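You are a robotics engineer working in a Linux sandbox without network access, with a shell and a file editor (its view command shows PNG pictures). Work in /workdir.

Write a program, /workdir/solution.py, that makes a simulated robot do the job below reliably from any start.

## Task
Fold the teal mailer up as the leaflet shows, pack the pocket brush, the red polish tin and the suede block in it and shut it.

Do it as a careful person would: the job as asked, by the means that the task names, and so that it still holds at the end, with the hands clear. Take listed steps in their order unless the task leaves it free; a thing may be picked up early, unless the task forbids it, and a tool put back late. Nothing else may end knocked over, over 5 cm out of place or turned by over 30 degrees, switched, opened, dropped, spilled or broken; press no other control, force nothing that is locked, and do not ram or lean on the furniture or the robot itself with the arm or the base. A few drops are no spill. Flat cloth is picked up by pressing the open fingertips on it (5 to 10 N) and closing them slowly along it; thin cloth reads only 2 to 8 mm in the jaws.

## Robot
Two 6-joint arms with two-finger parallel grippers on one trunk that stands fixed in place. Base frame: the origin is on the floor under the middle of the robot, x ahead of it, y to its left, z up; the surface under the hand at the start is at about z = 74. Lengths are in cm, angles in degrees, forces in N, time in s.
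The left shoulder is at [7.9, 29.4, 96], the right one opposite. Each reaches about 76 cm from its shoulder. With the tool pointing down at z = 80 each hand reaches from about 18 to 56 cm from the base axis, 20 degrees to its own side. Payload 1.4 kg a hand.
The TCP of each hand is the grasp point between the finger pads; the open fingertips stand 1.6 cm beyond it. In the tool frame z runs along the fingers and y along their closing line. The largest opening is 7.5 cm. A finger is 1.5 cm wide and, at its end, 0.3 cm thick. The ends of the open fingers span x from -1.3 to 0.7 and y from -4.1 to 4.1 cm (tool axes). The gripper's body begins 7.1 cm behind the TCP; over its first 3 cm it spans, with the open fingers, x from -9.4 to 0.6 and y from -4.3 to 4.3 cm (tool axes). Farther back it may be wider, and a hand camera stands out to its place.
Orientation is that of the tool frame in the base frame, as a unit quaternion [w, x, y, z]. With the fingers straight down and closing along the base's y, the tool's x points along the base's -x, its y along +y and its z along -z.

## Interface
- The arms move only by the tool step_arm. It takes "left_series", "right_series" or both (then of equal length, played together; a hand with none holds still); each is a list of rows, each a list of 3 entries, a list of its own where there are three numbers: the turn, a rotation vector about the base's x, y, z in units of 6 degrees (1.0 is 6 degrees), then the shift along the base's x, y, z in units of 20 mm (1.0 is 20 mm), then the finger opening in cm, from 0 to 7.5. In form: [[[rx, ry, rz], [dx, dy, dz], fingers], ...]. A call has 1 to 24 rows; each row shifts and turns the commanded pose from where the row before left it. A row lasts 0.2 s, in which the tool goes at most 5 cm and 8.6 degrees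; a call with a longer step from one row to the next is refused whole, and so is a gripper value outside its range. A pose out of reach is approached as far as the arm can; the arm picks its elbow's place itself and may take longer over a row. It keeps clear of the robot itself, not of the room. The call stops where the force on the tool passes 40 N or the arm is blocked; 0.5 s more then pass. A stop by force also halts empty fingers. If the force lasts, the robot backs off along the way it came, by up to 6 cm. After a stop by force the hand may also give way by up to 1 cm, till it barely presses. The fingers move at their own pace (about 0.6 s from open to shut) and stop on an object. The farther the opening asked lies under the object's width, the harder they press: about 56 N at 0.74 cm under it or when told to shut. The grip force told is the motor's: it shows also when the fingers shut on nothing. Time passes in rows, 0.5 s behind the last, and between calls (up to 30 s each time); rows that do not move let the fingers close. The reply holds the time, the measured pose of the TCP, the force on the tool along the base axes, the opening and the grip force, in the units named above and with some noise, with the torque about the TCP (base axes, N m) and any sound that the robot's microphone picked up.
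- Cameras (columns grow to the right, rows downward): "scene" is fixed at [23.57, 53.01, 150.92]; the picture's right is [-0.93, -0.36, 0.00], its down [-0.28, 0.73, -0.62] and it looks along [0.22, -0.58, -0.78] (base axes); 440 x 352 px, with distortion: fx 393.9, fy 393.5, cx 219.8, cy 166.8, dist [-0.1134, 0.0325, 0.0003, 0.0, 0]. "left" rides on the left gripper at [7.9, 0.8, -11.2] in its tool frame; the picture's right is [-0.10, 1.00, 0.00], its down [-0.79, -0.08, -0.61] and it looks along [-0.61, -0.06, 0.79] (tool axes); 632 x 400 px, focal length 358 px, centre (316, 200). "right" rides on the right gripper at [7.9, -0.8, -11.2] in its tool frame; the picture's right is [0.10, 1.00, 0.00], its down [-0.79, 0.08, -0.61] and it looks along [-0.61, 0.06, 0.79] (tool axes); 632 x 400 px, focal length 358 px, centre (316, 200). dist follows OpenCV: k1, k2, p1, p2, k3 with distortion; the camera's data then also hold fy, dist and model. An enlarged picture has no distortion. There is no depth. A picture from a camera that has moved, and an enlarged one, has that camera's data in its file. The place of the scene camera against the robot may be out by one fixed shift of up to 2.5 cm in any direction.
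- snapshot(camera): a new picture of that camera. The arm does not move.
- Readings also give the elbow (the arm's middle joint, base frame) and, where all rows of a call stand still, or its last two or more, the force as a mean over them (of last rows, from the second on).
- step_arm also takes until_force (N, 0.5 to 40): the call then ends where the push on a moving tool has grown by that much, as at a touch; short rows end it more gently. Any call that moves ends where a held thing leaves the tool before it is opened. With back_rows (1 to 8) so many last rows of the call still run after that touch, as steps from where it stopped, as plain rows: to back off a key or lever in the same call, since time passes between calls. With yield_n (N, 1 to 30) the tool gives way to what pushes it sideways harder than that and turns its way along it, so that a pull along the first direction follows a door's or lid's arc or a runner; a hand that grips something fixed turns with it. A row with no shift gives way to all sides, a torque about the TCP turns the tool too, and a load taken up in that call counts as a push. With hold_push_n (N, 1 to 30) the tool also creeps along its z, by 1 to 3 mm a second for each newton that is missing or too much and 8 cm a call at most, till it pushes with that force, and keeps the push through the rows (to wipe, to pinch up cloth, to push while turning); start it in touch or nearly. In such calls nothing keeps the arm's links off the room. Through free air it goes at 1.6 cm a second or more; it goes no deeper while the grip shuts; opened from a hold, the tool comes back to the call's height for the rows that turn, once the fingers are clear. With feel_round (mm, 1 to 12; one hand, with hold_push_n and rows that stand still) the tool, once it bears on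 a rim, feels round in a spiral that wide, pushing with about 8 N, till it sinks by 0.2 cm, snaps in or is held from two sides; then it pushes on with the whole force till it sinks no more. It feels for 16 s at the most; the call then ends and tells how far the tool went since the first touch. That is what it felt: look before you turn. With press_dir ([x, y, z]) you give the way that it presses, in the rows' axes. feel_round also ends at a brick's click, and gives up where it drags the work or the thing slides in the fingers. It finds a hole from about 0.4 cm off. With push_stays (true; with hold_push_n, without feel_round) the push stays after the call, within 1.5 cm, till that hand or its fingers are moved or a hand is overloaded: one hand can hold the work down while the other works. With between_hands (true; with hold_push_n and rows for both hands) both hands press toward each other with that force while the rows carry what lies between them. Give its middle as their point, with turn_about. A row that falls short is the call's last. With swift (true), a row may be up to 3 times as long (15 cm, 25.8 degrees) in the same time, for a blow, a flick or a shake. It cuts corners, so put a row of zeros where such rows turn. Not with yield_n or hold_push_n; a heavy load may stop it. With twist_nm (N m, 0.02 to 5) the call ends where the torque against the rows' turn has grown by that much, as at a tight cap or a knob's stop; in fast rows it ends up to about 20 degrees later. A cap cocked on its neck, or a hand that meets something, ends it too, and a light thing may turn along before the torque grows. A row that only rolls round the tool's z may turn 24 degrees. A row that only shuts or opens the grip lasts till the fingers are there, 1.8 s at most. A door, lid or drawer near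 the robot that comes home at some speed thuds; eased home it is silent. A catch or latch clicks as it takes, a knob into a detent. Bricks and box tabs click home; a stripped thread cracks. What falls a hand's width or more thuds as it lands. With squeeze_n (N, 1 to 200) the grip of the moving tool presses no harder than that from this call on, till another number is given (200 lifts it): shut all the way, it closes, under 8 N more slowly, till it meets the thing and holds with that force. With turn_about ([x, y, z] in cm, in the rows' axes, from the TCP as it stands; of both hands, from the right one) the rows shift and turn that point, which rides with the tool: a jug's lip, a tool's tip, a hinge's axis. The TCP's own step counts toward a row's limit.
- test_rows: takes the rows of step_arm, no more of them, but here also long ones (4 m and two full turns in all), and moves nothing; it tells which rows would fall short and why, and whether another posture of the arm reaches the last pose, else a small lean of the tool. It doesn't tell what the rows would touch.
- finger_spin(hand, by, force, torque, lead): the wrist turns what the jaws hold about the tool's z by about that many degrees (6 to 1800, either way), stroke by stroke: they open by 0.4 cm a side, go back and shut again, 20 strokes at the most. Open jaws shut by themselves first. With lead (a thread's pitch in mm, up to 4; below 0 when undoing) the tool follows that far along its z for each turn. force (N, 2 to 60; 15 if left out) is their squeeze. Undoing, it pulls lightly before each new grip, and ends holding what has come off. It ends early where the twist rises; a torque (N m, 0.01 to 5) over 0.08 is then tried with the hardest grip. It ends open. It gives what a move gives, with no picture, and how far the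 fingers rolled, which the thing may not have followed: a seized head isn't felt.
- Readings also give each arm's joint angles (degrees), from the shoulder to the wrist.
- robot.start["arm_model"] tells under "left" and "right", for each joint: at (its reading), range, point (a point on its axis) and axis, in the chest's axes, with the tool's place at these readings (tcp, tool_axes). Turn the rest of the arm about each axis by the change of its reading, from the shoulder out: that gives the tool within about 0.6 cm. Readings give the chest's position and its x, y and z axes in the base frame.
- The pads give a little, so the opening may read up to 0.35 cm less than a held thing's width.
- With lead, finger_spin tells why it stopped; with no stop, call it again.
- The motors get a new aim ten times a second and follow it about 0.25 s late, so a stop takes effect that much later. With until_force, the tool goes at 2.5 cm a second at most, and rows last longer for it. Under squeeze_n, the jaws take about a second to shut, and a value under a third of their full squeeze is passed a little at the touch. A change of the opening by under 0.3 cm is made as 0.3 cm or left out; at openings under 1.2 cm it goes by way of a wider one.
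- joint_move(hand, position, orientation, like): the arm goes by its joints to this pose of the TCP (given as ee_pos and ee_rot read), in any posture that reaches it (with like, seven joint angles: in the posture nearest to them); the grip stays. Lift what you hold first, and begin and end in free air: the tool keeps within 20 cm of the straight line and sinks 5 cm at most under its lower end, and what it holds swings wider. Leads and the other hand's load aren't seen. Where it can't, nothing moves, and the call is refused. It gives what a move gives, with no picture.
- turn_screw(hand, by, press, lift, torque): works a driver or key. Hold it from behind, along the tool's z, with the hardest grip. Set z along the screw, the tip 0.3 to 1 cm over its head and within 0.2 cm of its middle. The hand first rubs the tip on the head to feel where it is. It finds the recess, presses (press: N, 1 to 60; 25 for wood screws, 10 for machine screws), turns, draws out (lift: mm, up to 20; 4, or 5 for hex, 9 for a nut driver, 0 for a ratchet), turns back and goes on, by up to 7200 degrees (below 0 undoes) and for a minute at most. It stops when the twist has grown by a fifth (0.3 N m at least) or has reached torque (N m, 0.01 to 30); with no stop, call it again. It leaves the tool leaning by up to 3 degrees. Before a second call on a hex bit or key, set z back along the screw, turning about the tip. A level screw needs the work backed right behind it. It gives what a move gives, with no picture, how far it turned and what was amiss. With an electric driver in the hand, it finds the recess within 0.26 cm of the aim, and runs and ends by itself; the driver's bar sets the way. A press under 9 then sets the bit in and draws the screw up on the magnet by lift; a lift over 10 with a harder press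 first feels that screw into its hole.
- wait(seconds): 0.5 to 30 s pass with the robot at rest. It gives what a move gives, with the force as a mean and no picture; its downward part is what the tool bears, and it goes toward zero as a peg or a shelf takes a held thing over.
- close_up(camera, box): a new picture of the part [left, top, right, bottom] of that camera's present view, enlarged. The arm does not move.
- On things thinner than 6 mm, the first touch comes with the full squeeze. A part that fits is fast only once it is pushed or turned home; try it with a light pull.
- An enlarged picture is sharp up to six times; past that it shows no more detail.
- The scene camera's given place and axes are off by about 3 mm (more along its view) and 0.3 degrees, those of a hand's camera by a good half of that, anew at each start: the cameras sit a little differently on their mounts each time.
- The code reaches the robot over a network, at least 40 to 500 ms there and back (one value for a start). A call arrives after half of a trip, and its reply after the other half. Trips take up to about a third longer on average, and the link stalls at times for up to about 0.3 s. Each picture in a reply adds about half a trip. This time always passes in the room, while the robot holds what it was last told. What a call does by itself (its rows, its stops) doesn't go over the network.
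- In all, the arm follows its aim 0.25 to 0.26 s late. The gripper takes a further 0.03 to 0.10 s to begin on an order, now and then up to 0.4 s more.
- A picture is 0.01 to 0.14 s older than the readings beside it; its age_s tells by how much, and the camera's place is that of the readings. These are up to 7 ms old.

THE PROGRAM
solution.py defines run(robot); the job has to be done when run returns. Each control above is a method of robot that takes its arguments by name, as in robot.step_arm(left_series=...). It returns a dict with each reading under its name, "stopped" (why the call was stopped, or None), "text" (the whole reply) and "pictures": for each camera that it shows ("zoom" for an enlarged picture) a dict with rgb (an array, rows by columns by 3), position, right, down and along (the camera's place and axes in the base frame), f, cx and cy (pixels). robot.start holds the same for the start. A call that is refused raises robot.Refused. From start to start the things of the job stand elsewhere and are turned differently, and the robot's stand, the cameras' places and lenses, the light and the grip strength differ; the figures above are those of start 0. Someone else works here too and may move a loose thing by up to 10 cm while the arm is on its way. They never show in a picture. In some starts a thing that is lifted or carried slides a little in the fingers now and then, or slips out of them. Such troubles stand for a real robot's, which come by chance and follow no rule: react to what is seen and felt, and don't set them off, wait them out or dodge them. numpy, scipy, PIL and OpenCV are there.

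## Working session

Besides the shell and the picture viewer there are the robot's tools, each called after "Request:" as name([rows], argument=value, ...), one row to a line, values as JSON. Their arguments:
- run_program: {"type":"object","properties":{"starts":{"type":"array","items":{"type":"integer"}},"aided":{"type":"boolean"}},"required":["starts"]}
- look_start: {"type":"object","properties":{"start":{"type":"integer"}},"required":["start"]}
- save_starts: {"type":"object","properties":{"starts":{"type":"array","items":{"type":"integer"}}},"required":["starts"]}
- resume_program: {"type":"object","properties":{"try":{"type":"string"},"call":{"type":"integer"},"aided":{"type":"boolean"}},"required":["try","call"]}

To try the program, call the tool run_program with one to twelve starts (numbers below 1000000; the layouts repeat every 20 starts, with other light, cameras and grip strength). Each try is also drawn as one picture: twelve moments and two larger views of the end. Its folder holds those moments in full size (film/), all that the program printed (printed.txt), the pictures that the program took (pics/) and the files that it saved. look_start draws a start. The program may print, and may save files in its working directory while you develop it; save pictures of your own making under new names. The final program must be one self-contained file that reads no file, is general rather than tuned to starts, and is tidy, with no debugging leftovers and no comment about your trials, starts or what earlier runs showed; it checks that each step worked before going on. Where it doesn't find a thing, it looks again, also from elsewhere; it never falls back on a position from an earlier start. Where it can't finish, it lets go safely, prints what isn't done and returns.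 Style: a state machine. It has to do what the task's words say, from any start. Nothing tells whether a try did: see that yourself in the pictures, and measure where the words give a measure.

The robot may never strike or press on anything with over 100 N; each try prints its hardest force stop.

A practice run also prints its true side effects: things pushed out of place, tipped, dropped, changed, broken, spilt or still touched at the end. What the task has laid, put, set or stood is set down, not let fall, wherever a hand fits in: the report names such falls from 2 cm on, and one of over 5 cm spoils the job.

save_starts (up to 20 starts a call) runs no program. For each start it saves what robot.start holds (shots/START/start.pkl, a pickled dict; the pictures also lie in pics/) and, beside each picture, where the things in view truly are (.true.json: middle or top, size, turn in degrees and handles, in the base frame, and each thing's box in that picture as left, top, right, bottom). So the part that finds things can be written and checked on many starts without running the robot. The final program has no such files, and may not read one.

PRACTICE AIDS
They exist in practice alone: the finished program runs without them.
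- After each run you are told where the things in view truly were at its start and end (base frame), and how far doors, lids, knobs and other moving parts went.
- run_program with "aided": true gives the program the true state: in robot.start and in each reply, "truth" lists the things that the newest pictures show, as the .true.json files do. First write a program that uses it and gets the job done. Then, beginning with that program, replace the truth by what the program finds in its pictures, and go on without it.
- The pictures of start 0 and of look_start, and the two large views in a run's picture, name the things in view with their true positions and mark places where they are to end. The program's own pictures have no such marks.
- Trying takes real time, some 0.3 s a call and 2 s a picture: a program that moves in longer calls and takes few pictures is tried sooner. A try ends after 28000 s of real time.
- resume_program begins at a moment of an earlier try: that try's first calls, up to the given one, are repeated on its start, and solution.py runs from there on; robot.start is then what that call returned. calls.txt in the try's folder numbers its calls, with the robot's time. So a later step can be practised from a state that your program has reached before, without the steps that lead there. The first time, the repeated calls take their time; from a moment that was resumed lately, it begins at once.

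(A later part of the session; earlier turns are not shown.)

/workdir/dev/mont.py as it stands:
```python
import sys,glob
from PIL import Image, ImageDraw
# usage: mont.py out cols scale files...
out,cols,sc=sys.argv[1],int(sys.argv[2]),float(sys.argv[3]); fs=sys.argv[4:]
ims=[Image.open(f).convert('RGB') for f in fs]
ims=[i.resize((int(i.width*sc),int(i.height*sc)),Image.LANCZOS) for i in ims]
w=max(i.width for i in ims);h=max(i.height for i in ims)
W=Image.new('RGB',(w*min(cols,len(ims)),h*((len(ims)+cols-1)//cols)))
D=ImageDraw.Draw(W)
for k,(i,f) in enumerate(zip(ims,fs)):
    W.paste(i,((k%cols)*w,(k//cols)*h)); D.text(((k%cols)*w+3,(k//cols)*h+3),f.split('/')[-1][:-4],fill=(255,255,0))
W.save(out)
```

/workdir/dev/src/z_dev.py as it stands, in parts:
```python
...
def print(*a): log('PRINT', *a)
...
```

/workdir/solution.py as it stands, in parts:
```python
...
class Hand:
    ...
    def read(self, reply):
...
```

View /workdir/view/inside106.png

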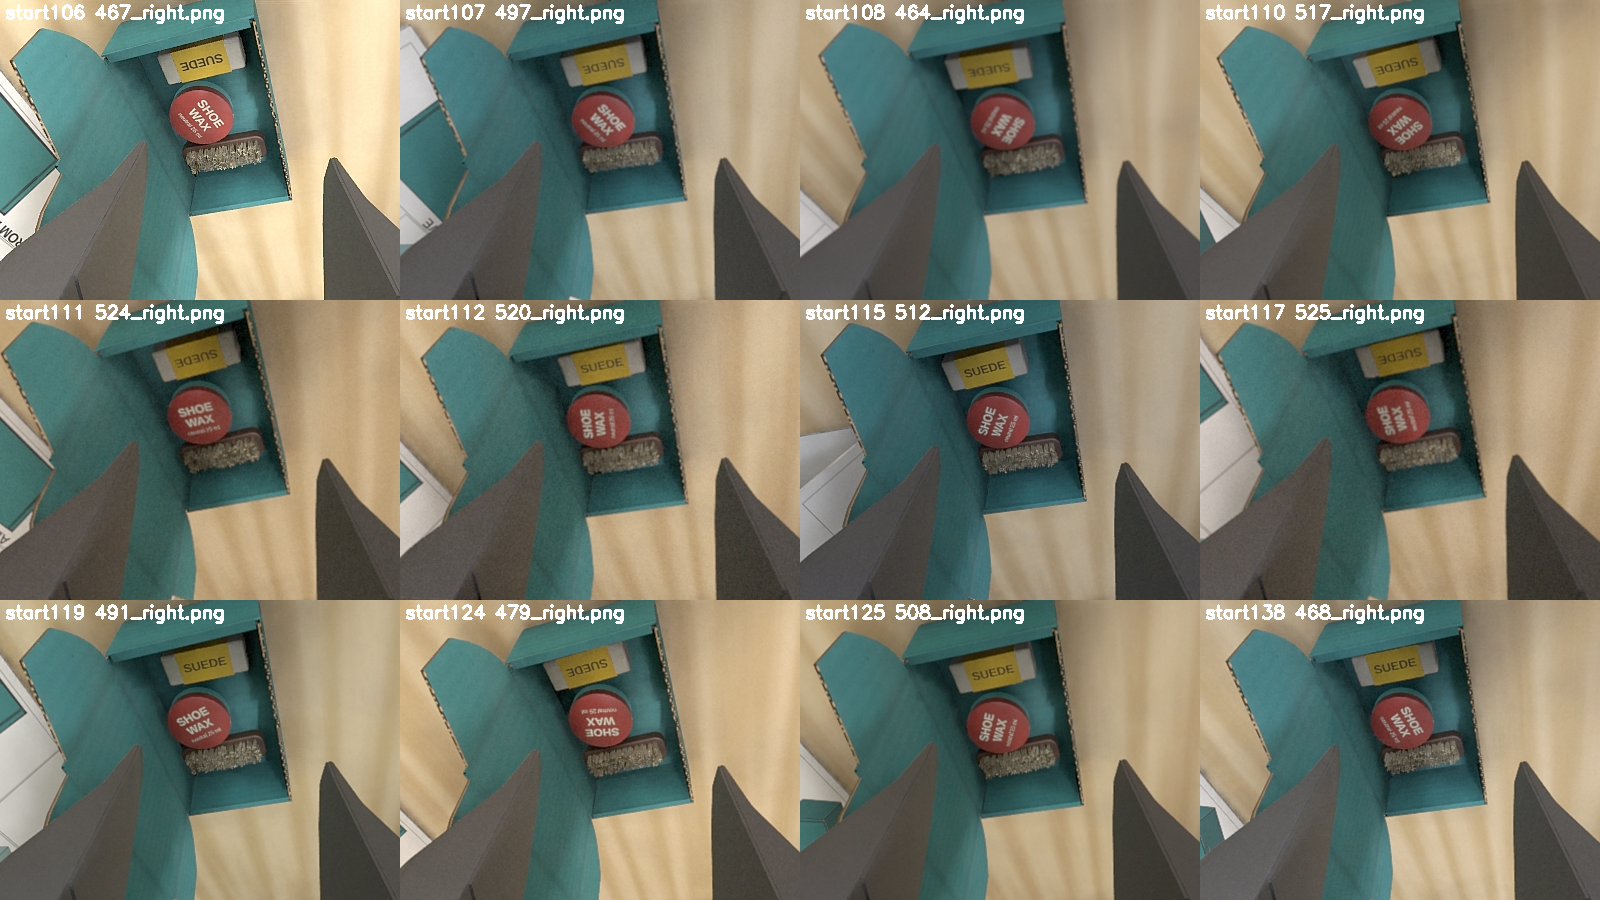

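```bash
cd /workdir; for s in 111 115; do echo == $s; awk '{print $4}' runs/106_start$s/calls.txt | sort | uniq -c; ls runs/106_start$s/pics | grep png | tr '\n' ' ' | cut -c1-2200; echo; done; cat runs/106_start111/pics/524_right.json | head -40 | tr -d '\n ' | cut -c1-600
```

```text
== 111
      2 joint_move
    129 snapshot
    438 step_arm
      1 wait
000_left.png 000_right.png 000_scene.png 002_left.png 003_right.png 005_left.png 006_right.png 009_left.png 010_right.png 012_left.png 013_right.png 016_left.png 017_right.png 019_left.png 020_right.png 024_left.png 026_left.png 029_left.png 031_left.png 034_left.png 036_left.png 038_left.png 041_left.png 045_right.png 047_right.png 049_right.png 052_right.png 054_right.png 056_right.png 059_right.png 061_right.png 064_left.png 066_left.png 080_left.png 082_left.png 085_right.png 087_right.png 109_left.png 111_left.png 120_left.png 130_left.png 140_left.png 143_left.png 146_left.png 148_left.png 150_left.png 152_left.png 154_left.png 157_left.png 159_left.png 163_right.png 165_right.png 167_right.png 169_right.png 171_right.png 173_right.png 176_right.png 178_right.png 180_right.png 183_right.png 195_right.png 197_left.png 199_right.png 201_right.png 214_right.png 216_left.png 225_left.png 227_left.png 246_right.png 248_right.png 266_right.png 268_right.png 279_right.png 281_right.png 292_left.png 306_left.png 315_left.png 319_left.png 327_right.png 341_right.png 349_right.png 351_right.png 359_right.png 384_right.png 386_right.png 393_left.png 395_left.png 418_left.png 420_left.png 424_left.png 427_right.png 429_left.png 431_left.png 438_right.png 441_right.png 442_left.png 452_left.png 455_right.png 457_right.png 459_right.png 467_left.png 470_left.png 471_right.png 480_left.png 483_right.png 493_left.png 496_right.png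 498_right.png 500_right.png 507_left.png 510_left.png 511_right.png 521_left.png 524_right.png 530_right.png 541_left.png 552_left.png 554_left.png 570_left.png 572_left.png 577_left.png 579_left.png 581_left.png 583_left.png 591_left.png 594_left.png 602_left.png 604_left.png 607_right.png 609_right.png 622_left.png 624_left.png 

== 115
      2 joint_move
    124 snapshot
    433 step_arm
      1 wait
000_left.png 000_right.png 000_scene.png 002_left.png 003_right.png 005_left.png 006_right.png 009_left.png 010_right.png 012_left.png 013_right.png 016_left.png 017_right.png 019_left.png 020_right.png 024_left.png 026_left.png 029_left.png 031_left.png 034_left.png 036_left.png 040_right.png 043_right.png 045_right.png 048_right.png 050_right.png 053_left.png 055_left.png 070_left.png 072_left.png 083_left.png 094_right.png 104_right.png 107_left.png 110_left.png 112_left.png 114_left.png 117_left.png 119_left.png 121_left.png 123_left.png 127_right.png 129_right.png 131_right.png 134_right.png 136_right.png 138_right.png 140_right.png 143_right.png 145_right.png 148_right.png 160_right.png 162_right.png 165_right.png 168_right.png 182_right.png 184_right.png 192_right.png 194_right.png 213_left.png 216_left.png 233_left.png 235_left.png 247_left.png 249_left.png 260_right.png 274_right.png 283_right.png 287_right.png 295_left.png 309_left.png 317_left.png 319_left.png 327_left.png 352_left.png 354_left.png 361_right.png 363_right.png 386_right.png 388_right.png 393_left.png 396_right.png 398_left.png 400_left.png 408_right.png 411_right.png 412_left.png 421_left.png 424_right.png 426_right.png 429_right.png 445_right.png 447_right.png 451_left.png 454_right.png 456_right.png 458_right.png 465_left.png 468_left.png 469_right.png 479_left.png 482_right.png 484_right.png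 487_right.png 495_left.png 498_left.png 499_right.png 509_left.png 512_right.png 518_right.png 529_left.png 539_left.png 541_left.png 557_left.png 559_left.png 564_left.png 566_left.png 568_left.png 570_left.png 579_left.png 581_left.png 589_left.png 591_left.png 594_right.png 596_right.png 609_left.png 611_left.png 

{"position":[39.03,-15.49,102.03],"right":[-0.9721,0.2159,-0.0924],"down":[0.0839,0.6868,0.722],"along":[0.2193,0.694,-0.6857],"f":358.4,"cx":316.0,"cy":200.0,"age_s":0.101}
```

```bash
cd /workdir; p=runs/106_start115/pics; python3 dev/mont.py view/a.png 4 0.55 $p/393_left.png $p/396_right.png $p/408_right.png $p/411_right.png $p/421_left.png $p/424_right.png $p/429_right.png $p/445_right.png $p/447_right.png $p/451_left.png $p/454_right.png $p/458_right.png; p=runs/106_start111/pics; python3 dev/mont.py view/b.png 4 0.55 $p/183_right.png $p/195_right.png $p/197_left.png $p/199_right.png $p/201_right.png $p/214_right.png $p/216_left.png $p/225_left.png $p/227_left.png $p/246_right.png $p/248_right.png $p/266_right.png; cat dev/src/i_pack.py
```

```text
# ---------------------------------------------------------------- handling the things

GRIP_HEIGHT, GRIP_SQUEEZE = 0.85, 20
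PACKING_LEAN = 38  # takes the fingers over the front wall and keeps the gripper off the upright lid
WORK_AREAS = ((0, 58, 28), (37, 55, 35))  # from x, to x, half width
# Room that a grasp must have and should have to card, things, stand, table and what stands behind it.
LEAST_ROOMS, GOOD_ROOMS = np.array([-0.7, 0.7, 1.0, 0.4, -3.0]), np.array([1.5, 1.8, 2.5, 0.4, 2.0])

# held is the pose that the thing will have in the hand's frame.
Grasp = namedtuple('Grasp', 'cost hand place R lean width opening held')


def way_out(R):
    return unit(Z - R[:, 2])


def awkwardness(bench, hand, place, R, opening, obstacles):
    """How hard it is for the hand to come down to this pose; infinite where it cannot."""
    angles = [hand.joints_for(place + distance * way_out(R), R) for distance in (0, 3, 8)]
    if any(q is None or joint_room(q) < 1 for q in angles):
        return np.inf
    rooms = np.min([bench.rooms(hand, q, opening, obstacles)[1:] for q in angles], axis=0)
    lack = np.maximum(0, GOOD_ROOMS - rooms) * [1, 2, 1, 1, 0.5]
    return lack @ lack + max(0, 1 - min(map(joint_room, angles)) / 15) if (rooms > LEAST_ROOMS).all() else np.inf


def grasps(bench, thing, pose, leans, skews=(0,), rolls=(0,), lengthwise=False):
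    """The ways to grip the thing at this pose, the best first."""
    sides = range(0, 360, 20) if thing.round else range(0, 360, 90 if lengthwise and thing.size[0] < 6.5 else 180)
    found, obstacles, boxed = [], bench.surroundings(thing), in_box(bench, pose[0])
    place = pose[0] + (GRIP_HEIGHT - thing.size[2] / 2) * Z
    for hand, side, skew, lean, roll in itertools.product(bench.hands.values(), sides, (0,) if thing.round else skews,
                                                          leans, rolls):
        out, width = pose[1] @ level(side), thing.size[0 if side % 180 else 1]
        square = slanted(out, lean, out)
        R = turn(skew * Z) @ turn(roll * out) @ square
        for spare in (1.8, 1.1) if boxed else (2.8, 1.6):
            opening = min(OPEN, width + spare + abs(skew) / 30)
            grip = place + max(0, lowest_corner(R, opening) + 0.25 - GRIP_HEIGHT) * Z
            if boxed and not all(in_box(bench, grip + way * (opening / 2 + 0.7) * R[:, 1]) for way in (1, -1)):
                continue
            cost = (awkwardness(bench, hand, grip, R, opening, obstacles) + abs(skew) / 15 + abs(roll) / 6
                    + abs(lean - leans[0]) / 25 + 1.5 / (opening - width))
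            if cost < np.inf:
                held = square.T @ (pose[0] - grip), square.T @ pose[1]
                found.append(Grasp(cost, hand, grip, R, lean, width, opening, held))
    return sorted(found, key=lambda grasp: grasp.cost)


def packing_grasp(bench, thing, pose):
    leans, boxed = (PACKING_LEAN, PACKING_LEAN - 3, PACKING_LEAN + 3), in_box(bench, pose[0])
    options = grasps(bench, thing, pose, leans, *(((0,), (0, -10, 10)) if boxed else ((0, -12, 12),)))
    return options[0] if options and options[0].cost < (14 if boxed else 4) else None


def in_box(bench, place):
    return (abs(bench.mailer.own(place)[:2]) < [4.9, 7.9]).all() and bench.mailer['front'] > 45


def locate(bench, thing):
    """Looks for the thing where it was, then round about there, then all over the table; returns close pictures."""
    def view(distance):
        hands = sorted(bench.hands.values(), key=lambda hand: -hand.side * thing.pose[0][1])
        views = (bench.views(hand, thing.pose[0], distance, (10, 50, 90), (10, 25, 35)) for hand in hands)
        return list(itertools.islice(itertools.chain.from_iterable(views), 1))

    for _ in range(3):
        pictures, pose = [], None
        for distance in (27, 42):
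            if thing.pose and not pose:
                pictures += view(distance)
                pose = thing.find(pictures, bench.table)
        if pose and np.linalg.norm(pose[0] - thing.pose[0]) < 5:
            thing.pose = pose
            return pictures
        thing.pose = pose or thing.find(search_table(bench), bench.table)
        if not thing.pose:
            break
    raise Setback(f'the {thing.name} is not in sight')


def pick_up(bench, thing, grasp, pictures):
    """Grips the thing, which the pictures show, and lifts it a little."""
    hand, out = grasp.hand, way_out(grasp.R)
    hand.finger = 0.0
    bench.travel(hand, grasp.place + 8 * out, grasp.R, grasp.opening)
    judges = [thing.judge(picture, bench.mailer) for picture in [bench.picture(hand)] + pictures]
    score, seen = thing.fitted(judges[:1], thing.pose, (X, Y), Z)
    elsewhere = score > max(0.3, 2.2 * judges[0](thing.pose)) and np.linalg.norm(seen[0] - thing.pose[0]) > 1.5
    if score < -0.1 or elsewhere:
        raise Setback(f'the {thing.name} has been moved')
    place = grasp.place + thing.fitted(judges, thing.pose, (X, Y), Z)[1][0] - thing.pose[0]
    bench.move(hand, Stop(place + 3 * out))
    bench.move(hand, Stop(place), pace=1)
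    bench.move(hand, Stop(opening=0), *[PAUSE] * 5, squeeze_n=GRIP_SQUEEZE)
    bench.loads[hand] = thing, grasp.held
    if not 1.2 < hand.gap < grasp.width + 0.35:
        let_go(bench, hand)
        raise Setback(f'the fingers missed the {thing.name}')
    bench.move(hand, Stop(place + Z), Stop(place + 4.5 * out), pace=1.2)


def resting(thing, held, R, spot):
    """The hand's place at which the thing in it rests on the spot."""
    points = thing.points(held) @ R.T
    return spot - [*points[:, :2].mean(axis=0), points[:, 2].min()]


def let_go(bench, hand, spare=1.6):
    """Opens the fingers by so much and draws them up from the thing."""
    (thing, held), (place, R) = bench.loads.pop(hand), hand.pose
    x, y, _ = place + R @ held[0]
    thing.pose = thing.lying(x, y, bearing(R @ held[1] @ X))
    bench.move(hand, Stop(opening=min(OPEN, hand.gap + spare), push=NO_PUSH), PAUSE, PAUSE, squeeze_n=FULL_SQUEEZE)
    bench.move(hand, Stop(hand.goal[0] + 2 * Z), pace=1)


def blank_way(bench):
    """Points of the table that the mailer covers or has yet to be shoved across."""
    if bench.mailer['back'] > 45:
        return bench.mailer.points()
    way = on_the_way(bench.mailer, steps_to(bench.mailer, sideways_goal(bench)), 10)
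    return np.vstack([mailer.points()[::2] for mailer in way])


def in_work_area(points):
    return any(((points[:, 0] > near) & (points[:, 0] < far) & (abs(points[:, 1]) < half)).any()
               for near, far, half in WORK_AREAS)


def in_the_way(bench, thing):
    if lies_sideways(bench):
        return in_work_area(thing.points())
    return cdist(thing.points(), blank_way(bench)).min() < 3.5


def parking(bench, thing, grasp):
    """The hand's pose for setting the thing down out of the way and handy for packing, or None."""
    obstacles, taken, options = bench.surroundings(thing), cKDTree(blank_way(bench)), []
    for x, y, angle in itertools.product(range(24, 64, 3), range(-49, 50, 3), range(90, 271, 30)):
        R = slanted(level(angle), grasp.lean, level(angle))
        place = resting(thing, grasp.held, R, vec(x, y, TABLE))
        pose = place + R @ grasp.held[0], R @ grasp.held[1]
        near = np.linalg.norm(pose[0] - thing.pose[0]) + abs(angle - 180) / 6
        options.append((near + 100 * in_work_area((thing.points(pose) - pose[0]) * 1.3 + pose[0]), place, R, pose))
    for _, place, R, pose in sorted(options, key=lambda option: option[0]):
        points = thing.points(pose)
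        if (bench.table.margin(points) > 3 and bench.table.room(points) > 5 and taken.query(points)[0].min() > 5
                and room_between(np.pad(points, ((0, 0), (0, 1))), obstacles[2]) > 4
                and awkwardness(bench, grasp.hand, place, R, grasp.opening, obstacles) < 0.4
                and packing_grasp(bench, thing, pose)):
            return place, R
    return None


def set_down(bench, hand, place, R):
    bench.travel(hand, place + 4.5 * way_out(R), R, 0)
    bench.move(hand, Stop(place + Z), Stop(place - 0.1 * Z), pace=1)
    let_go(bench, hand)
    bench.move(hand, Stop(place + 8 * way_out(R)))


def drag(bench, thing, goal):
    """Slides the thing toward the goal, with the fingertips pressing on its top."""
    step = (goal - thing.pose[0]) * [1, 1, 0]
    step *= min(1, 12 / np.linalg.norm(step))
    top, obstacles = thing.pose[0] + (thing.size[2] / 2 + 0.3) * Z + 0.6 * unit(step), bench.surroundings(thing)
    options = [(hand, slanted(level(angle), lean, level(angle))) for hand in bench.hands.values()
               for angle in range(0, 360, 20) for lean in (20, 38, 49)]
    costs = [sum(awkwardness(bench, hand, place, R, 0, obstacles) for place in (top, top + step)) for hand, R in options]
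    if min(costs) == np.inf:
        raise Setback(f'the {thing.name} is out of reach')
    hand, R = options[np.argmin(costs)]
    hand.finger = 0.0
    bench.travel(hand, top + 8 * way_out(R), R, 0)
    bench.move(hand, Stop(top + Z))
    bench.move(hand, Stop(top, push=-6 * Z), Stop(top + step, push=2 * unit(step) - 6 * Z), Stop(push=NO_PUSH),
               Stop(top + step + 8 * way_out(R)), pace=1)
    thing.pose = thing.pose[0] + step, thing.pose[1]


def put_aside(bench, thing, pictures):
    """Moves the thing to where it is out of the way and can be gripped for packing."""
    options = grasps(bench, thing, thing.pose, (20, 5, 32, 40, 46), (0, -20, 20), (0, -10, 10),
                     lengthwise=not in_box(bench, thing.pose[0]))
    for hand in dict.fromkeys(grasp.hand for grasp in options):
        grasp = next(grasp for grasp in options if grasp.hand is hand)
        spot = parking(bench, thing, grasp)
        if spot:
            pick_up(bench, thing, grasp, pictures)
            set_down(bench, hand, *spot)
            return
    if in_box(bench, thing.pose[0]):
        drag(bench, thing, bench.mailer.at(vec(0.5, 0.6 * bench.mailer.own(thing.pose[0])[1], 0)))
    else:
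        drag(bench, thing, vec(40, 38 if thing.pose[0][1] > 0 else -38, TABLE))


# ---------------------------------------------------------------- packing

# Where the things lie in the box, side by side, so that wings and tuck flap find room along the walls.
SLOTS = {'pocket brush': 4.7, 'red polish tin': -0.1, 'suede block': -4.6}
FINGER_ROOM, WIDEST, WING_ROOM = 0.6, 6.8, 7.0
COMING_DOWN, STAYING = 0.5, 1.1  # toward the back wall, which lines a long thing up


def side_reach(bench, thing):
    """How far from the middle of the box the thing reaches toward a side wall."""
    return abs(bench.mailer.own(thing.points())[:, 1]).max()


def views_into_box(bench):
    """A picture from each side; each hand's calibration is shifted so that both see the box at one place."""
    pictures, places = [], []
    for hand in bench.hands.values():
        bench.home(bench.other(hand))
        for picture in itertools.islice(bench.views(hand, bench.mailer.at(2 * Z), 31, (70, 40), (0, 10, 20)), 1):
            if bench.follow([picture], {}):
                pictures.append(picture)
                places.append(bench.mailer.place)
    if not pictures or np.linalg.norm(places[0] - places[-1]) > 1.8:
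        raise Setback('the box has been moved')
    for picture, place in zip(pictures, places):
        picture.camera.hand.errors[6:9] += np.mean(places, axis=0) - place
        picture.develop()
    bench.follow(pictures, {})
    return pictures


def inspect_box(bench):
    """Notes which things lie well in the box, and returns the pictures; what lies under another thing stays noted."""
    pictures = views_into_box(bench)
    bench.packed = [thing for thing in bench.packed if any(
        np.linalg.norm(other.pose[0] - thing.pose[0] - 1.8 * Z) < 1.6 for other in bench.things if other.pose)]
    for thing in bench.things:
        if thing in bench.packed or not thing.pose or np.linalg.norm(thing.pose[0] - bench.mailer.place) > 20:
            continue
        judges = [thing.judge(picture, bench.mailer, bench.mailer.at(Z)) for picture in pictures]
        guesses = [thing.lying(*bench.mailer.at(vec(a, b, 0))[:2], bench.mailer['heading'] + angle, CARD)
                   for a in (-2, 0.4, 2.8) for b in np.arange(-6, 6.1, 1.2) for angle in range(0, 180, 30)]
        guess = max([thing.pose] + guesses, key=lambda pose: sum(judge(pose) for judge in judges))
        score, pose = thing.fitted(judges, guess, (X, Y), Z)
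        if score > 0.3 * len(judges):
            thing.pose, depths = pose, bench.mailer.own(thing.points(pose))[:, 0]
            if side_reach(bench, thing) < WING_ROOM and -4.5 < depths.min() and depths.max() < 5.3:
                bench.packed.append(thing)
    return pictures


def slot(bench, thing):
    """Where in the box the thing comes down and where it stays: beside the others if there is room, else on them."""
    wanted, half = SLOTS[thing.name], thing.size[1] / 2
    spans = [bench.mailer.own(other.points())[:, 1] for other in bench.packed]
    free = [(b, min([2.0] + [max(span.min() - b, b - span.max()) - half for span in spans]))
            for b in np.arange(half - WIDEST, WIDEST - half + 0.01, 0.1)]
    free = [(b, room) for b, room in free if room > FINGER_ROOM]
    if not free:
        base = max(bench.packed, key=lambda other: other.size[1])
        on_top = vec(COMING_DOWN, np.clip(bench.mailer.own(base.pose[0])[1], -3.5, 3.5), CARD + base.size[2])
        return on_top, on_top
    b = min(free, key=lambda entry: abs(entry[0] - wanted) - 1.5 * min(entry[1], 1.2))[0]
    staying = wanted if abs(b - wanted) < 1.6 else np.clip(b, half - 6.1, 6.1 - half)
    return vec(COMING_DOWN, b, CARD), vec(STAYING, staying, CARD)


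def pack(bench, thing, grasp, pictures):
    hand, watcher = grasp.hand, bench.other(grasp.hand)
    down, end = slot(bench, thing)
    upright = slanted(-X, grasp.lean, -X)
    roll = np.sign(down[1]) * np.interp(abs(down[1]) + thing.size[1] / 2, [4.8, WIDEST], [0, 15])
    R, over = turn(roll * X) @ upright, vec(-1.2, down[1], 6.6)
    end = end - thing.size[2] / 2 * sin(roll) * Y
    came_from_box = in_box(bench, thing.pose[0])
    pick_up(bench, thing, grasp, pictures)
    if came_from_box:
        bench.move(hand, Stop(hand.goal[0] + 2.5 * Z))
    else:
        bench.fly(hand, resting(thing, grasp.held, upright, vec(-2, 17 * hand.side, 4.5)), upright, 0)
    bench.look(watcher, bearings=(90,))
    if not came_from_box:
        bench.go(hand, Stop(resting(thing, grasp.held, upright, vec(-2, 12 * hand.side, 6.8)), upright))
    bench.go(hand, Stop(resting(thing, grasp.held, R, over), R))

    views = [bench.picture(watcher), bench.picture(hand)]
    if not bench.follow(views[:1], {}):
        raise Setback('the box is not seen under the hand')
    place, axes = hand.pose
    carried = place + axes @ grasp.held[0], axes @ grasp.held[1]
    score, seen = thing.fitted([thing.judge(view, bench.mailer, carried[0]) for view in views], carried,
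                               (axes[:, 0], axes[:, 2]), axes[:, 1])
    held = (axes.T @ (seen[0] - place), axes.T @ seen[1]) if score > 0.5 else grasp.held
    bench.loads[hand] = thing, held
    if np.linalg.norm(held[0] - grasp.held[0]) > 1.3 or np.linalg.norm(turn_between(held[1], grasp.held[1])) > 22:
        raise Setback(f'the {thing.name} has slid in the fingers')

    def at(spot):
        return resting(thing, held, R, spot)

    bench.go(hand, Stop(at(vec(*down[:2], 6.2))), Stop(at(down + 0.7 * Z)), Stop(at(end + 0.6 * Z)), pace=0.8)
    bench.settle(hand)
    bench.move(hand, Stop(hand.goal[0] - 0.7 * Z), pace=0.8)
    let_go(bench, hand, spare=0.9)
    thing.pose = thing.pose[0] + end[2] * Z, thing.pose[1]
    bench.go(hand, Stop(at(end + vec(-0.3, 0, 6))), Stop(at(end + vec(-4, 0, 9))))


def shift_inward(bench, thing):
    """Wedges the fingertips down between a side wall and the thing, and pushes that in so that the wing finds room."""
    def at(b, z):
        return vec(max(a, -0.5), b * hand.side, z)

    a, across, _ = bench.mailer.own(thing.pose[0])
    hand = bench.hands[LEFT if across > 0 else RIGHT]
    backer, R = bench.other(hand), turn(14 * hand.side * X) @ slanted(-X, PACKING_LEAN, -X)
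    bench.fly(backer, at(-13, 6), leaning(0, 45 * backer.side, -X), 0)
    bench.take_hold(backer, 'outside', lift_off)
    bench.go(backer, Stop(at(-8.9, 1.8)), Stop(at(-8.6, 1.8)), pace=1)
    bench.fly(hand, at(6, 4) + 6 * way_out(R), R, 0)
    bench.go(hand, Stop(at(6.3, 4.5)), Stop(at(7.4, 3.2)), Stop(at(7.4, 1.0)), PAUSE, pace=0.7)
    bench.go(hand, Stop(at(6.1, 1.0)), PAUSE, Stop(at(6.6, 1.2)), Stop(at(6.4, 4)), Stop(at(6, 4) + 6 * way_out(R)),
             pace=0.7)
    free_hands(bench)


def put_down_load(bench, hand):
    """Sets down what the hand carries, clear of the box, or notes where it lost it."""
    thing, held = bench.loads[hand]
    place, R = hand.goal
    if hand.gap < 1.2:
        let_go(bench, hand)
        return
    if np.linalg.norm(place - bench.mailer.place) < 16:
        bench.move(hand, Stop(place + max(0, TABLE + 8.5 - place[2]) * Z))
    thing.pose = place + R @ held[0], R @ held[1]
    lean = np.degrees(np.arccos(-R[2, 2]))
    spot = parking(bench, thing, Grasp(0, hand, place, R, lean, hand.gap, min(OPEN, hand.gap + 1.6), held))
    set_down(bench, hand, *(spot or (resting(thing, held, R, vec(*thing.pose[0][:2], TABLE)), R)))
```

View /workdir/view/a.png

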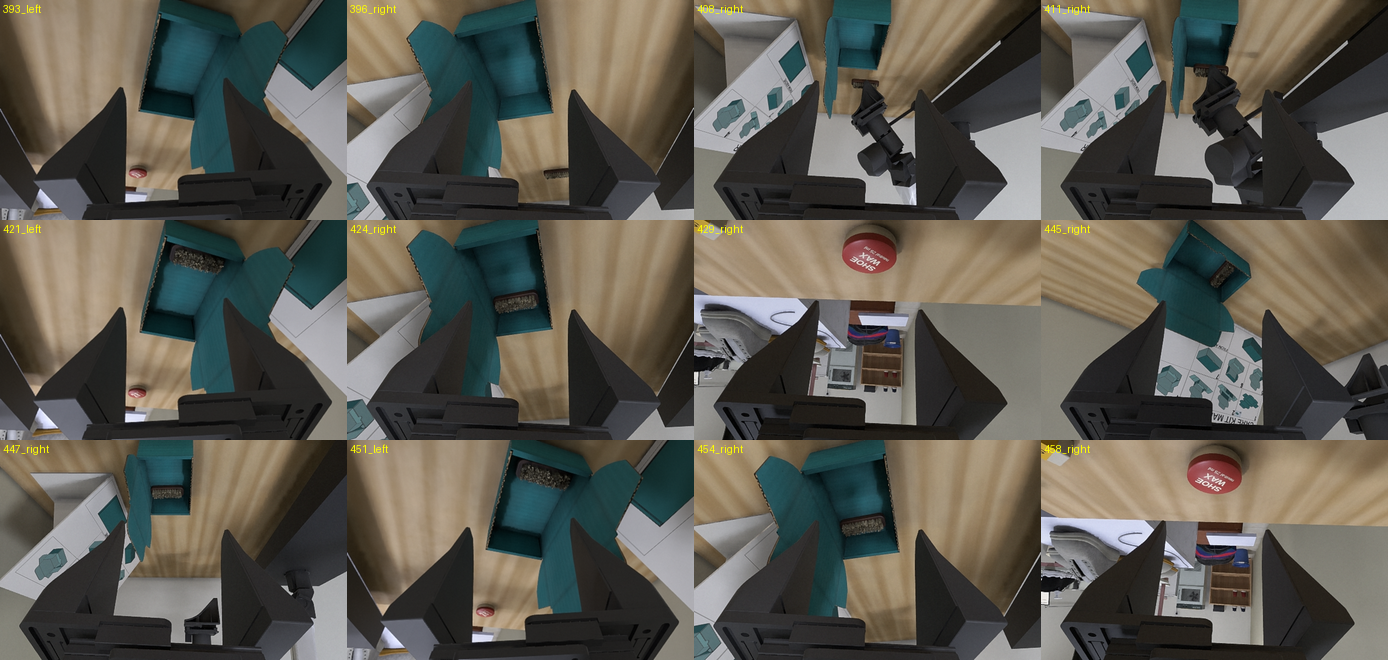

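View /workdir/view/b.png

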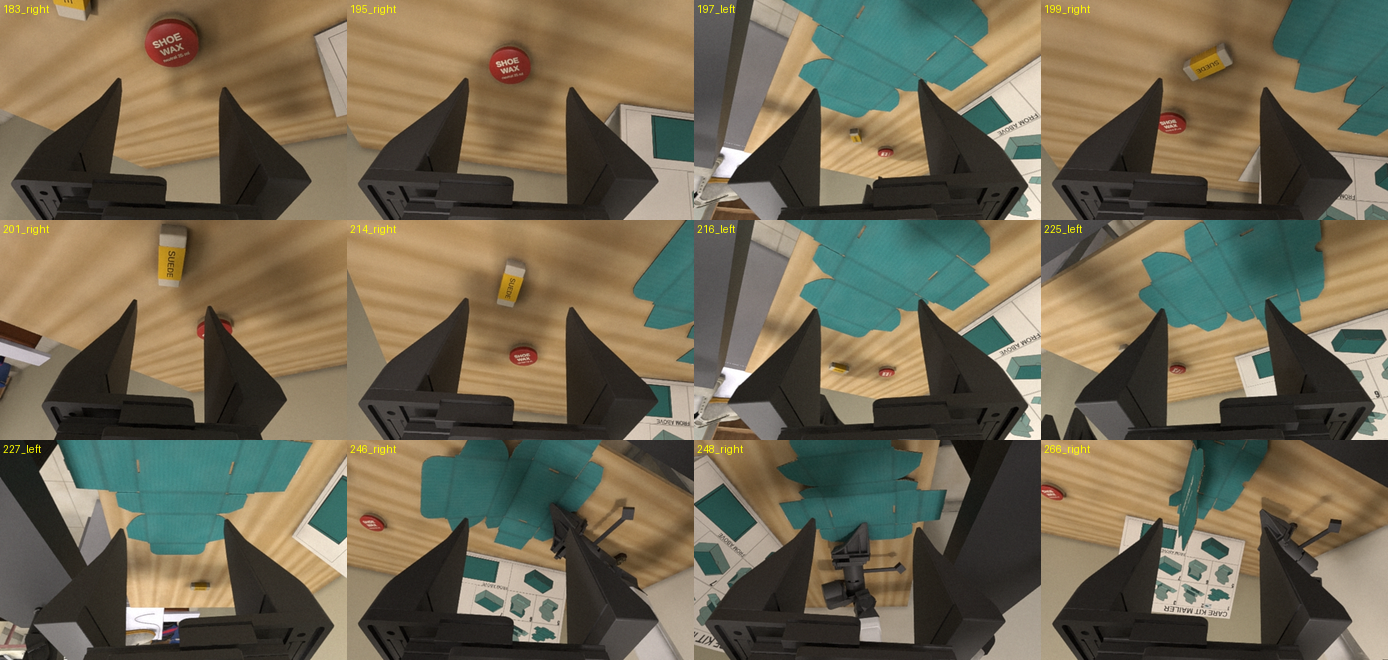

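```bash
cd /workdir; p=runs/106_start111/pics; python3 dev/mont.py view/b.png 4 0.55 $p/064_left.png $p/066_left.png $p/080_left.png $p/082_left.png $p/085_right.png $p/087_right.png $p/109_left.png $p/111_left.png $p/120_left.png $p/178_right.png $p/180_right.png $p/183_right.png; grep -n "" runs/106_start111/calls.txt | sed -n 75,105p | cut -d: -f2 | tr '\n' ';'; cat runs/106_start125/printed.txt; cat runs/106_start124/printed.txt
```

```text
75 105.1 s step_arm;76 108.2 s step_arm;77 109.6 s step_arm;78 112.9 s step_arm;79 113.8 s step_arm;80 115.5 s step_arm;81 118.0 s step_arm;82 118.9 s joint_move;83 120.3 s step_arm;84 121.4 s step_arm;85 122.3 s step_arm;86 123.9 s step_arm;87 126.6 s step_arm;88 127.5 s joint_move;89 130.0 s step_arm;90 130.2 s snapshot;91 132.8 s step_arm;92 132.9 s snapshot;93 137.6 s step_arm;94 141.2 s step_arm;95 142.7 s step_arm;96 148.2 s step_arm;97 149.7 s step_arm;98 153.5 s step_arm;99 153.6 s snapshot;100 156.5 s step_arm;101 158.2 s step_arm;102 162.4 s step_arm;103 163.9 s step_arm;104 167.8 s step_arm;105 169.2 s step_arm;Trying again: row 2 (row 2: the arm would meet the other arm; short by 0.9 cm and 0.0 degrees)
The mailer is folded, packed and shut.
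The mailer is folded, packed and shut.
```

View /workdir/view/b.png

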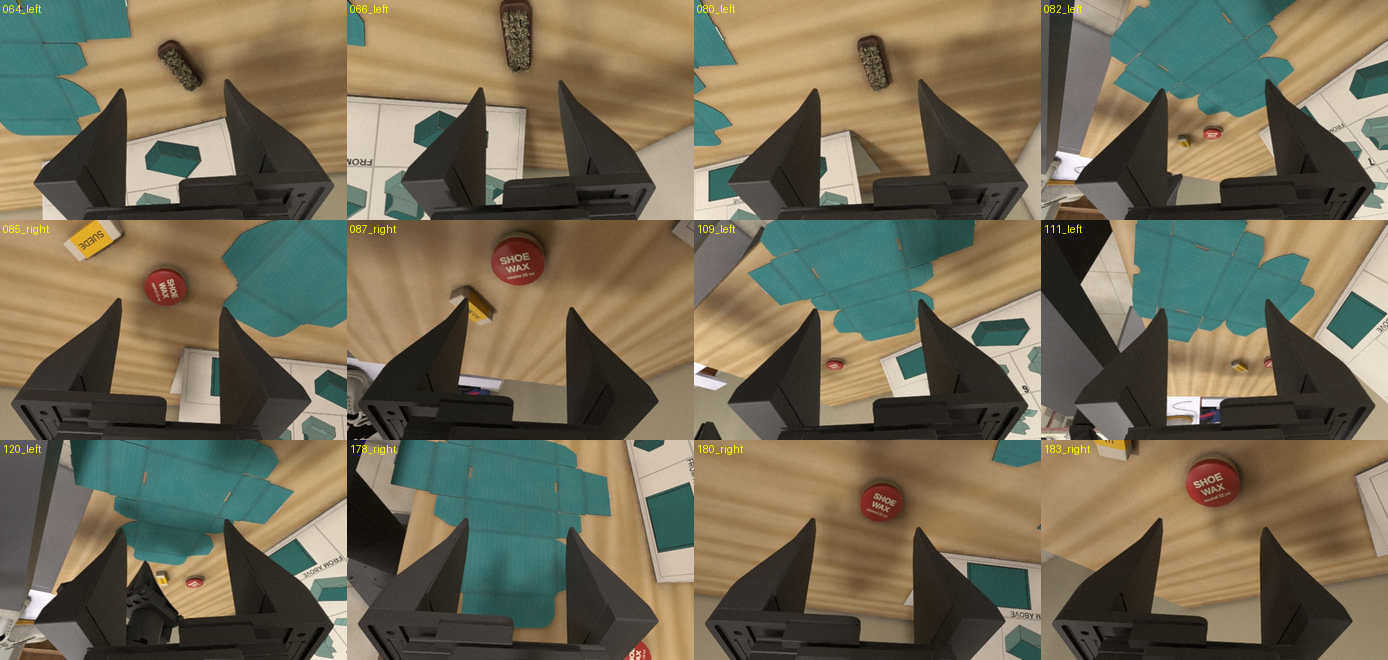

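```bash
cd /workdir; python3 - <<'E'
import ast,re,collections
src=open('solution.py').read(); t=ast.parse(src)
words=collections.Counter(re.findall(r'[A-Za-z_]\w*',src))
defs=[]
for n in ast.walk(t):
    if isinstance(n,(ast.FunctionDef,ast.ClassDef)): defs.append(n.name)
    if isinstance(n,(ast.Import,ast.ImportFrom)): defs+= [(a.asname or a.name).split('.')[0] for a in n.names]
for n in t.body:
    if isinstance(n,ast.Assign):
        defs+=[x.id for tg in n.targets for x in ast.walk(tg) if isinstance(x,ast.Name)]
print('unused',[d for d in defs if words[d]<2 and not d.startswith('__')])
for f in ast.walk(t):
    if isinstance(f,ast.FunctionDef):
        st={x.id for x in ast.walk(f) if isinstance(x,ast.Name) and isinstance(x.ctx,ast.Store)}|{a.arg for a in f.args.args}
        ld={x.id for x in ast.walk(f) if isinstance(x,ast.Name) and isinstance(x.ctx,ast.Load)}
        u=st-ld-{'_','self'}
        if u: print(f.name,f.lineno,u)
attrs=collections.Counter(x.attr for x in ast.walk(t) if isinstance(x,ast.Attribute) and isinstance(x.ctx,ast.Load))
print('attrs never read',{x.attr for x in ast.walk(t) if isinstance(x,ast.Attribute) and isinstance(x.ctx,ast.Store)}-set(attrs))
L=src.split('\n'); print('max',max(map(len,L)),sum(len(l)>120 for l in L))
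E
grep -n "#" solution.py | cut -c1-170; grep -n "print(" solution.py; head -30 solution.py
```

```text
unused []
spotted 912 {'labels'}
attrs never read {'dark', 'force'}
max 123 5
33:# ---------------------------------------------------------------- geometry
91:# ---------------------------------------------------------------- arms
99:JOINT_STIFFNESS = np.radians([80, 80, 80, 12, 11, 10]) * 100  # N cm a degree
104:# A stop on a hand's way; what is left out stays as it was. The push is the force to exert there.
151:        self.errors = np.zeros(15)  # joint zeros, shoulder's shift and turn, camera's turn
152:        self.finger = 0.0  # where on the closing line pushes act
153:        self.adrift = False  # whether a stop has left it unsure what the arm was last told
310:# ---------------------------------------------------------------- the mailer's shape
450:# ---------------------------------------------------------------- room between things
454:# Balls (x, y, z, radius) in the tool frame that fill the gripper with its camera, and one finger.
501:# ---------------------------------------------------------------- pictures
504:# From the hand's place: the corners of a finger and of the gripper's body, and the top of an open fingertip.
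644:# ---------------------------------------------------------------- following the mailer
764:# ---------------------------------------------------------------- finding the blank, calibrating the arms
770:# How the flat blank seemed to lie (values as in BLANK_SPREADS) to a camera believed to be at eye and axes.
846:# ---------------------------------------------------------------- the things to pack, and the table
984:# ---------------------------------------------------------------- moving about and looking
986:GAZE = unit([-0.42, 0, 0.91])  # in tool axes: the middle of the part of a picture that the fingers leave free
990:# How a hand holds the mailer: by which part, where the mailer then lay, and the function that lets go.
1032:        self.series = []  # of sightings of the flat blank
1033:        self.lid_side = LEFT  # where the lid points while the first walls go up
1034:        self.locked = set()  # creases that can move no more
1035:        self.holds = {}  # hand -> Hold
1036:        self.loads = {}  # hand -> (thing, its pose in the hand's frame)
1050:    # moves in the mailer's frame
1097:    # ways through free air
1167:    # holding the mailer
1182:    # looking
1243:# ---------------------------------------------------------------- getting ready
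1245:# Poses (x, y, z, lean, camera's bearing) of the left hand from which the table is searched; the right mirrors them.
1248:# Leans (ahead, outward) and camera sides (ahead, outward) that put the wrist through the postures it will work in.
1394:    count = min(17, int(max(abs(stroke.get('heading', 0)) / 4, np.hypot(stroke['x'], stroke['y']))) + 3)  # in one call
1409:# ---------------------------------------------------------------- front and back wall
1622:# ---------------------------------------------------------------- ears and side walls
1626:BACK_SET = 87.5  # a side wall passes both the wing and the back ear while the back wall stands so
1663:    leans = (46, 33, 20) if bench.mailer['tuck'] < 30 else (46,)  # a steeper hand would meet the folded flap
1803:# ---------------------------------------------------------------- handling the things
1806:PACKING_LEAN = 38  # takes the fingers over the front wall and keeps the gripper off the upright lid
1807:WORK_AREAS = ((0, 58, 28), (37, 55, 35))  # from x, to x, half width
1808:# Room that a grasp must have and should have to card, things, stand, table and what stands behind it.
1811:# held is the pose that the thing will have in the hand's frame.
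2001:# ---------------------------------------------------------------- packing
2003:# Where the things lie in the box, side by side, so that wings and tuck flap find room along the walls.
2006:COMING_DOWN, STAYING = 0.5, 1.1  # toward the back wall, which lines a long thing up
2142:# ---------------------------------------------------------------- wings, tuck flap and lid
2145:WING_SET = 92.5  # a wing that leans in this much passes the side wall, the things in the box and the tuck flap
2146:# The way (x, z, rise of the closing line, opening) that the hand is told while it steers the tuck flap. It runs below
2147:# the card, so that the arm's give makes the push. The last number is how much of a leaning lid's lean it takes up.
2163:    # The push is low on the lid and far out on the wing, so that the wing's crease gives before the lid's.
2250:    bench.robot.wait(seconds=30)  # a crease that is held loses some of its spring
2278:# ---------------------------------------------------------------- the state machine
2301:        self.unsure = {}  # crease -> range that it may stand in, till it has been seen again
2388:    # states
2311:                print(f'Trying again: {setback}')
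2606:        print('The mailer is folded, packed and shut.')
2609:        print(f'Stopped: {reason}. Not done: {", ".join(Job.STEPS[job.step:])}.')
"""Folds the teal mailer, packs brush, tin and block in it and shuts it.

Lengths are in cm and angles in degrees. A pose is (place, rotation matrix); a hand's place is the
point between its fingertips. The mailer's frame stands in the middle of its floor, with x toward
the lid and z up.
"""
import itertools
from collections import Counter, namedtuple
from contextlib import suppress

import cv2
import numpy as np
from scipy.ndimage import distance_transform_edt, map_coordinates
from scipy.optimize import least_squares, minimize
from scipy.spatial import cKDTree
from scipy.spatial.distance import cdist
from scipy.spatial.transform import Rotation

TABLE = 74.0
LEFT, RIGHT = 1, -1
SIDE_NAME = {LEFT: 'left', RIGHT: 'right'}
X, Y, Z = np.eye(3)


class Setback(Exception):
    """A step did not work."""


class Halted(Setback):
    """The robot stopped short of what it was told."""
```

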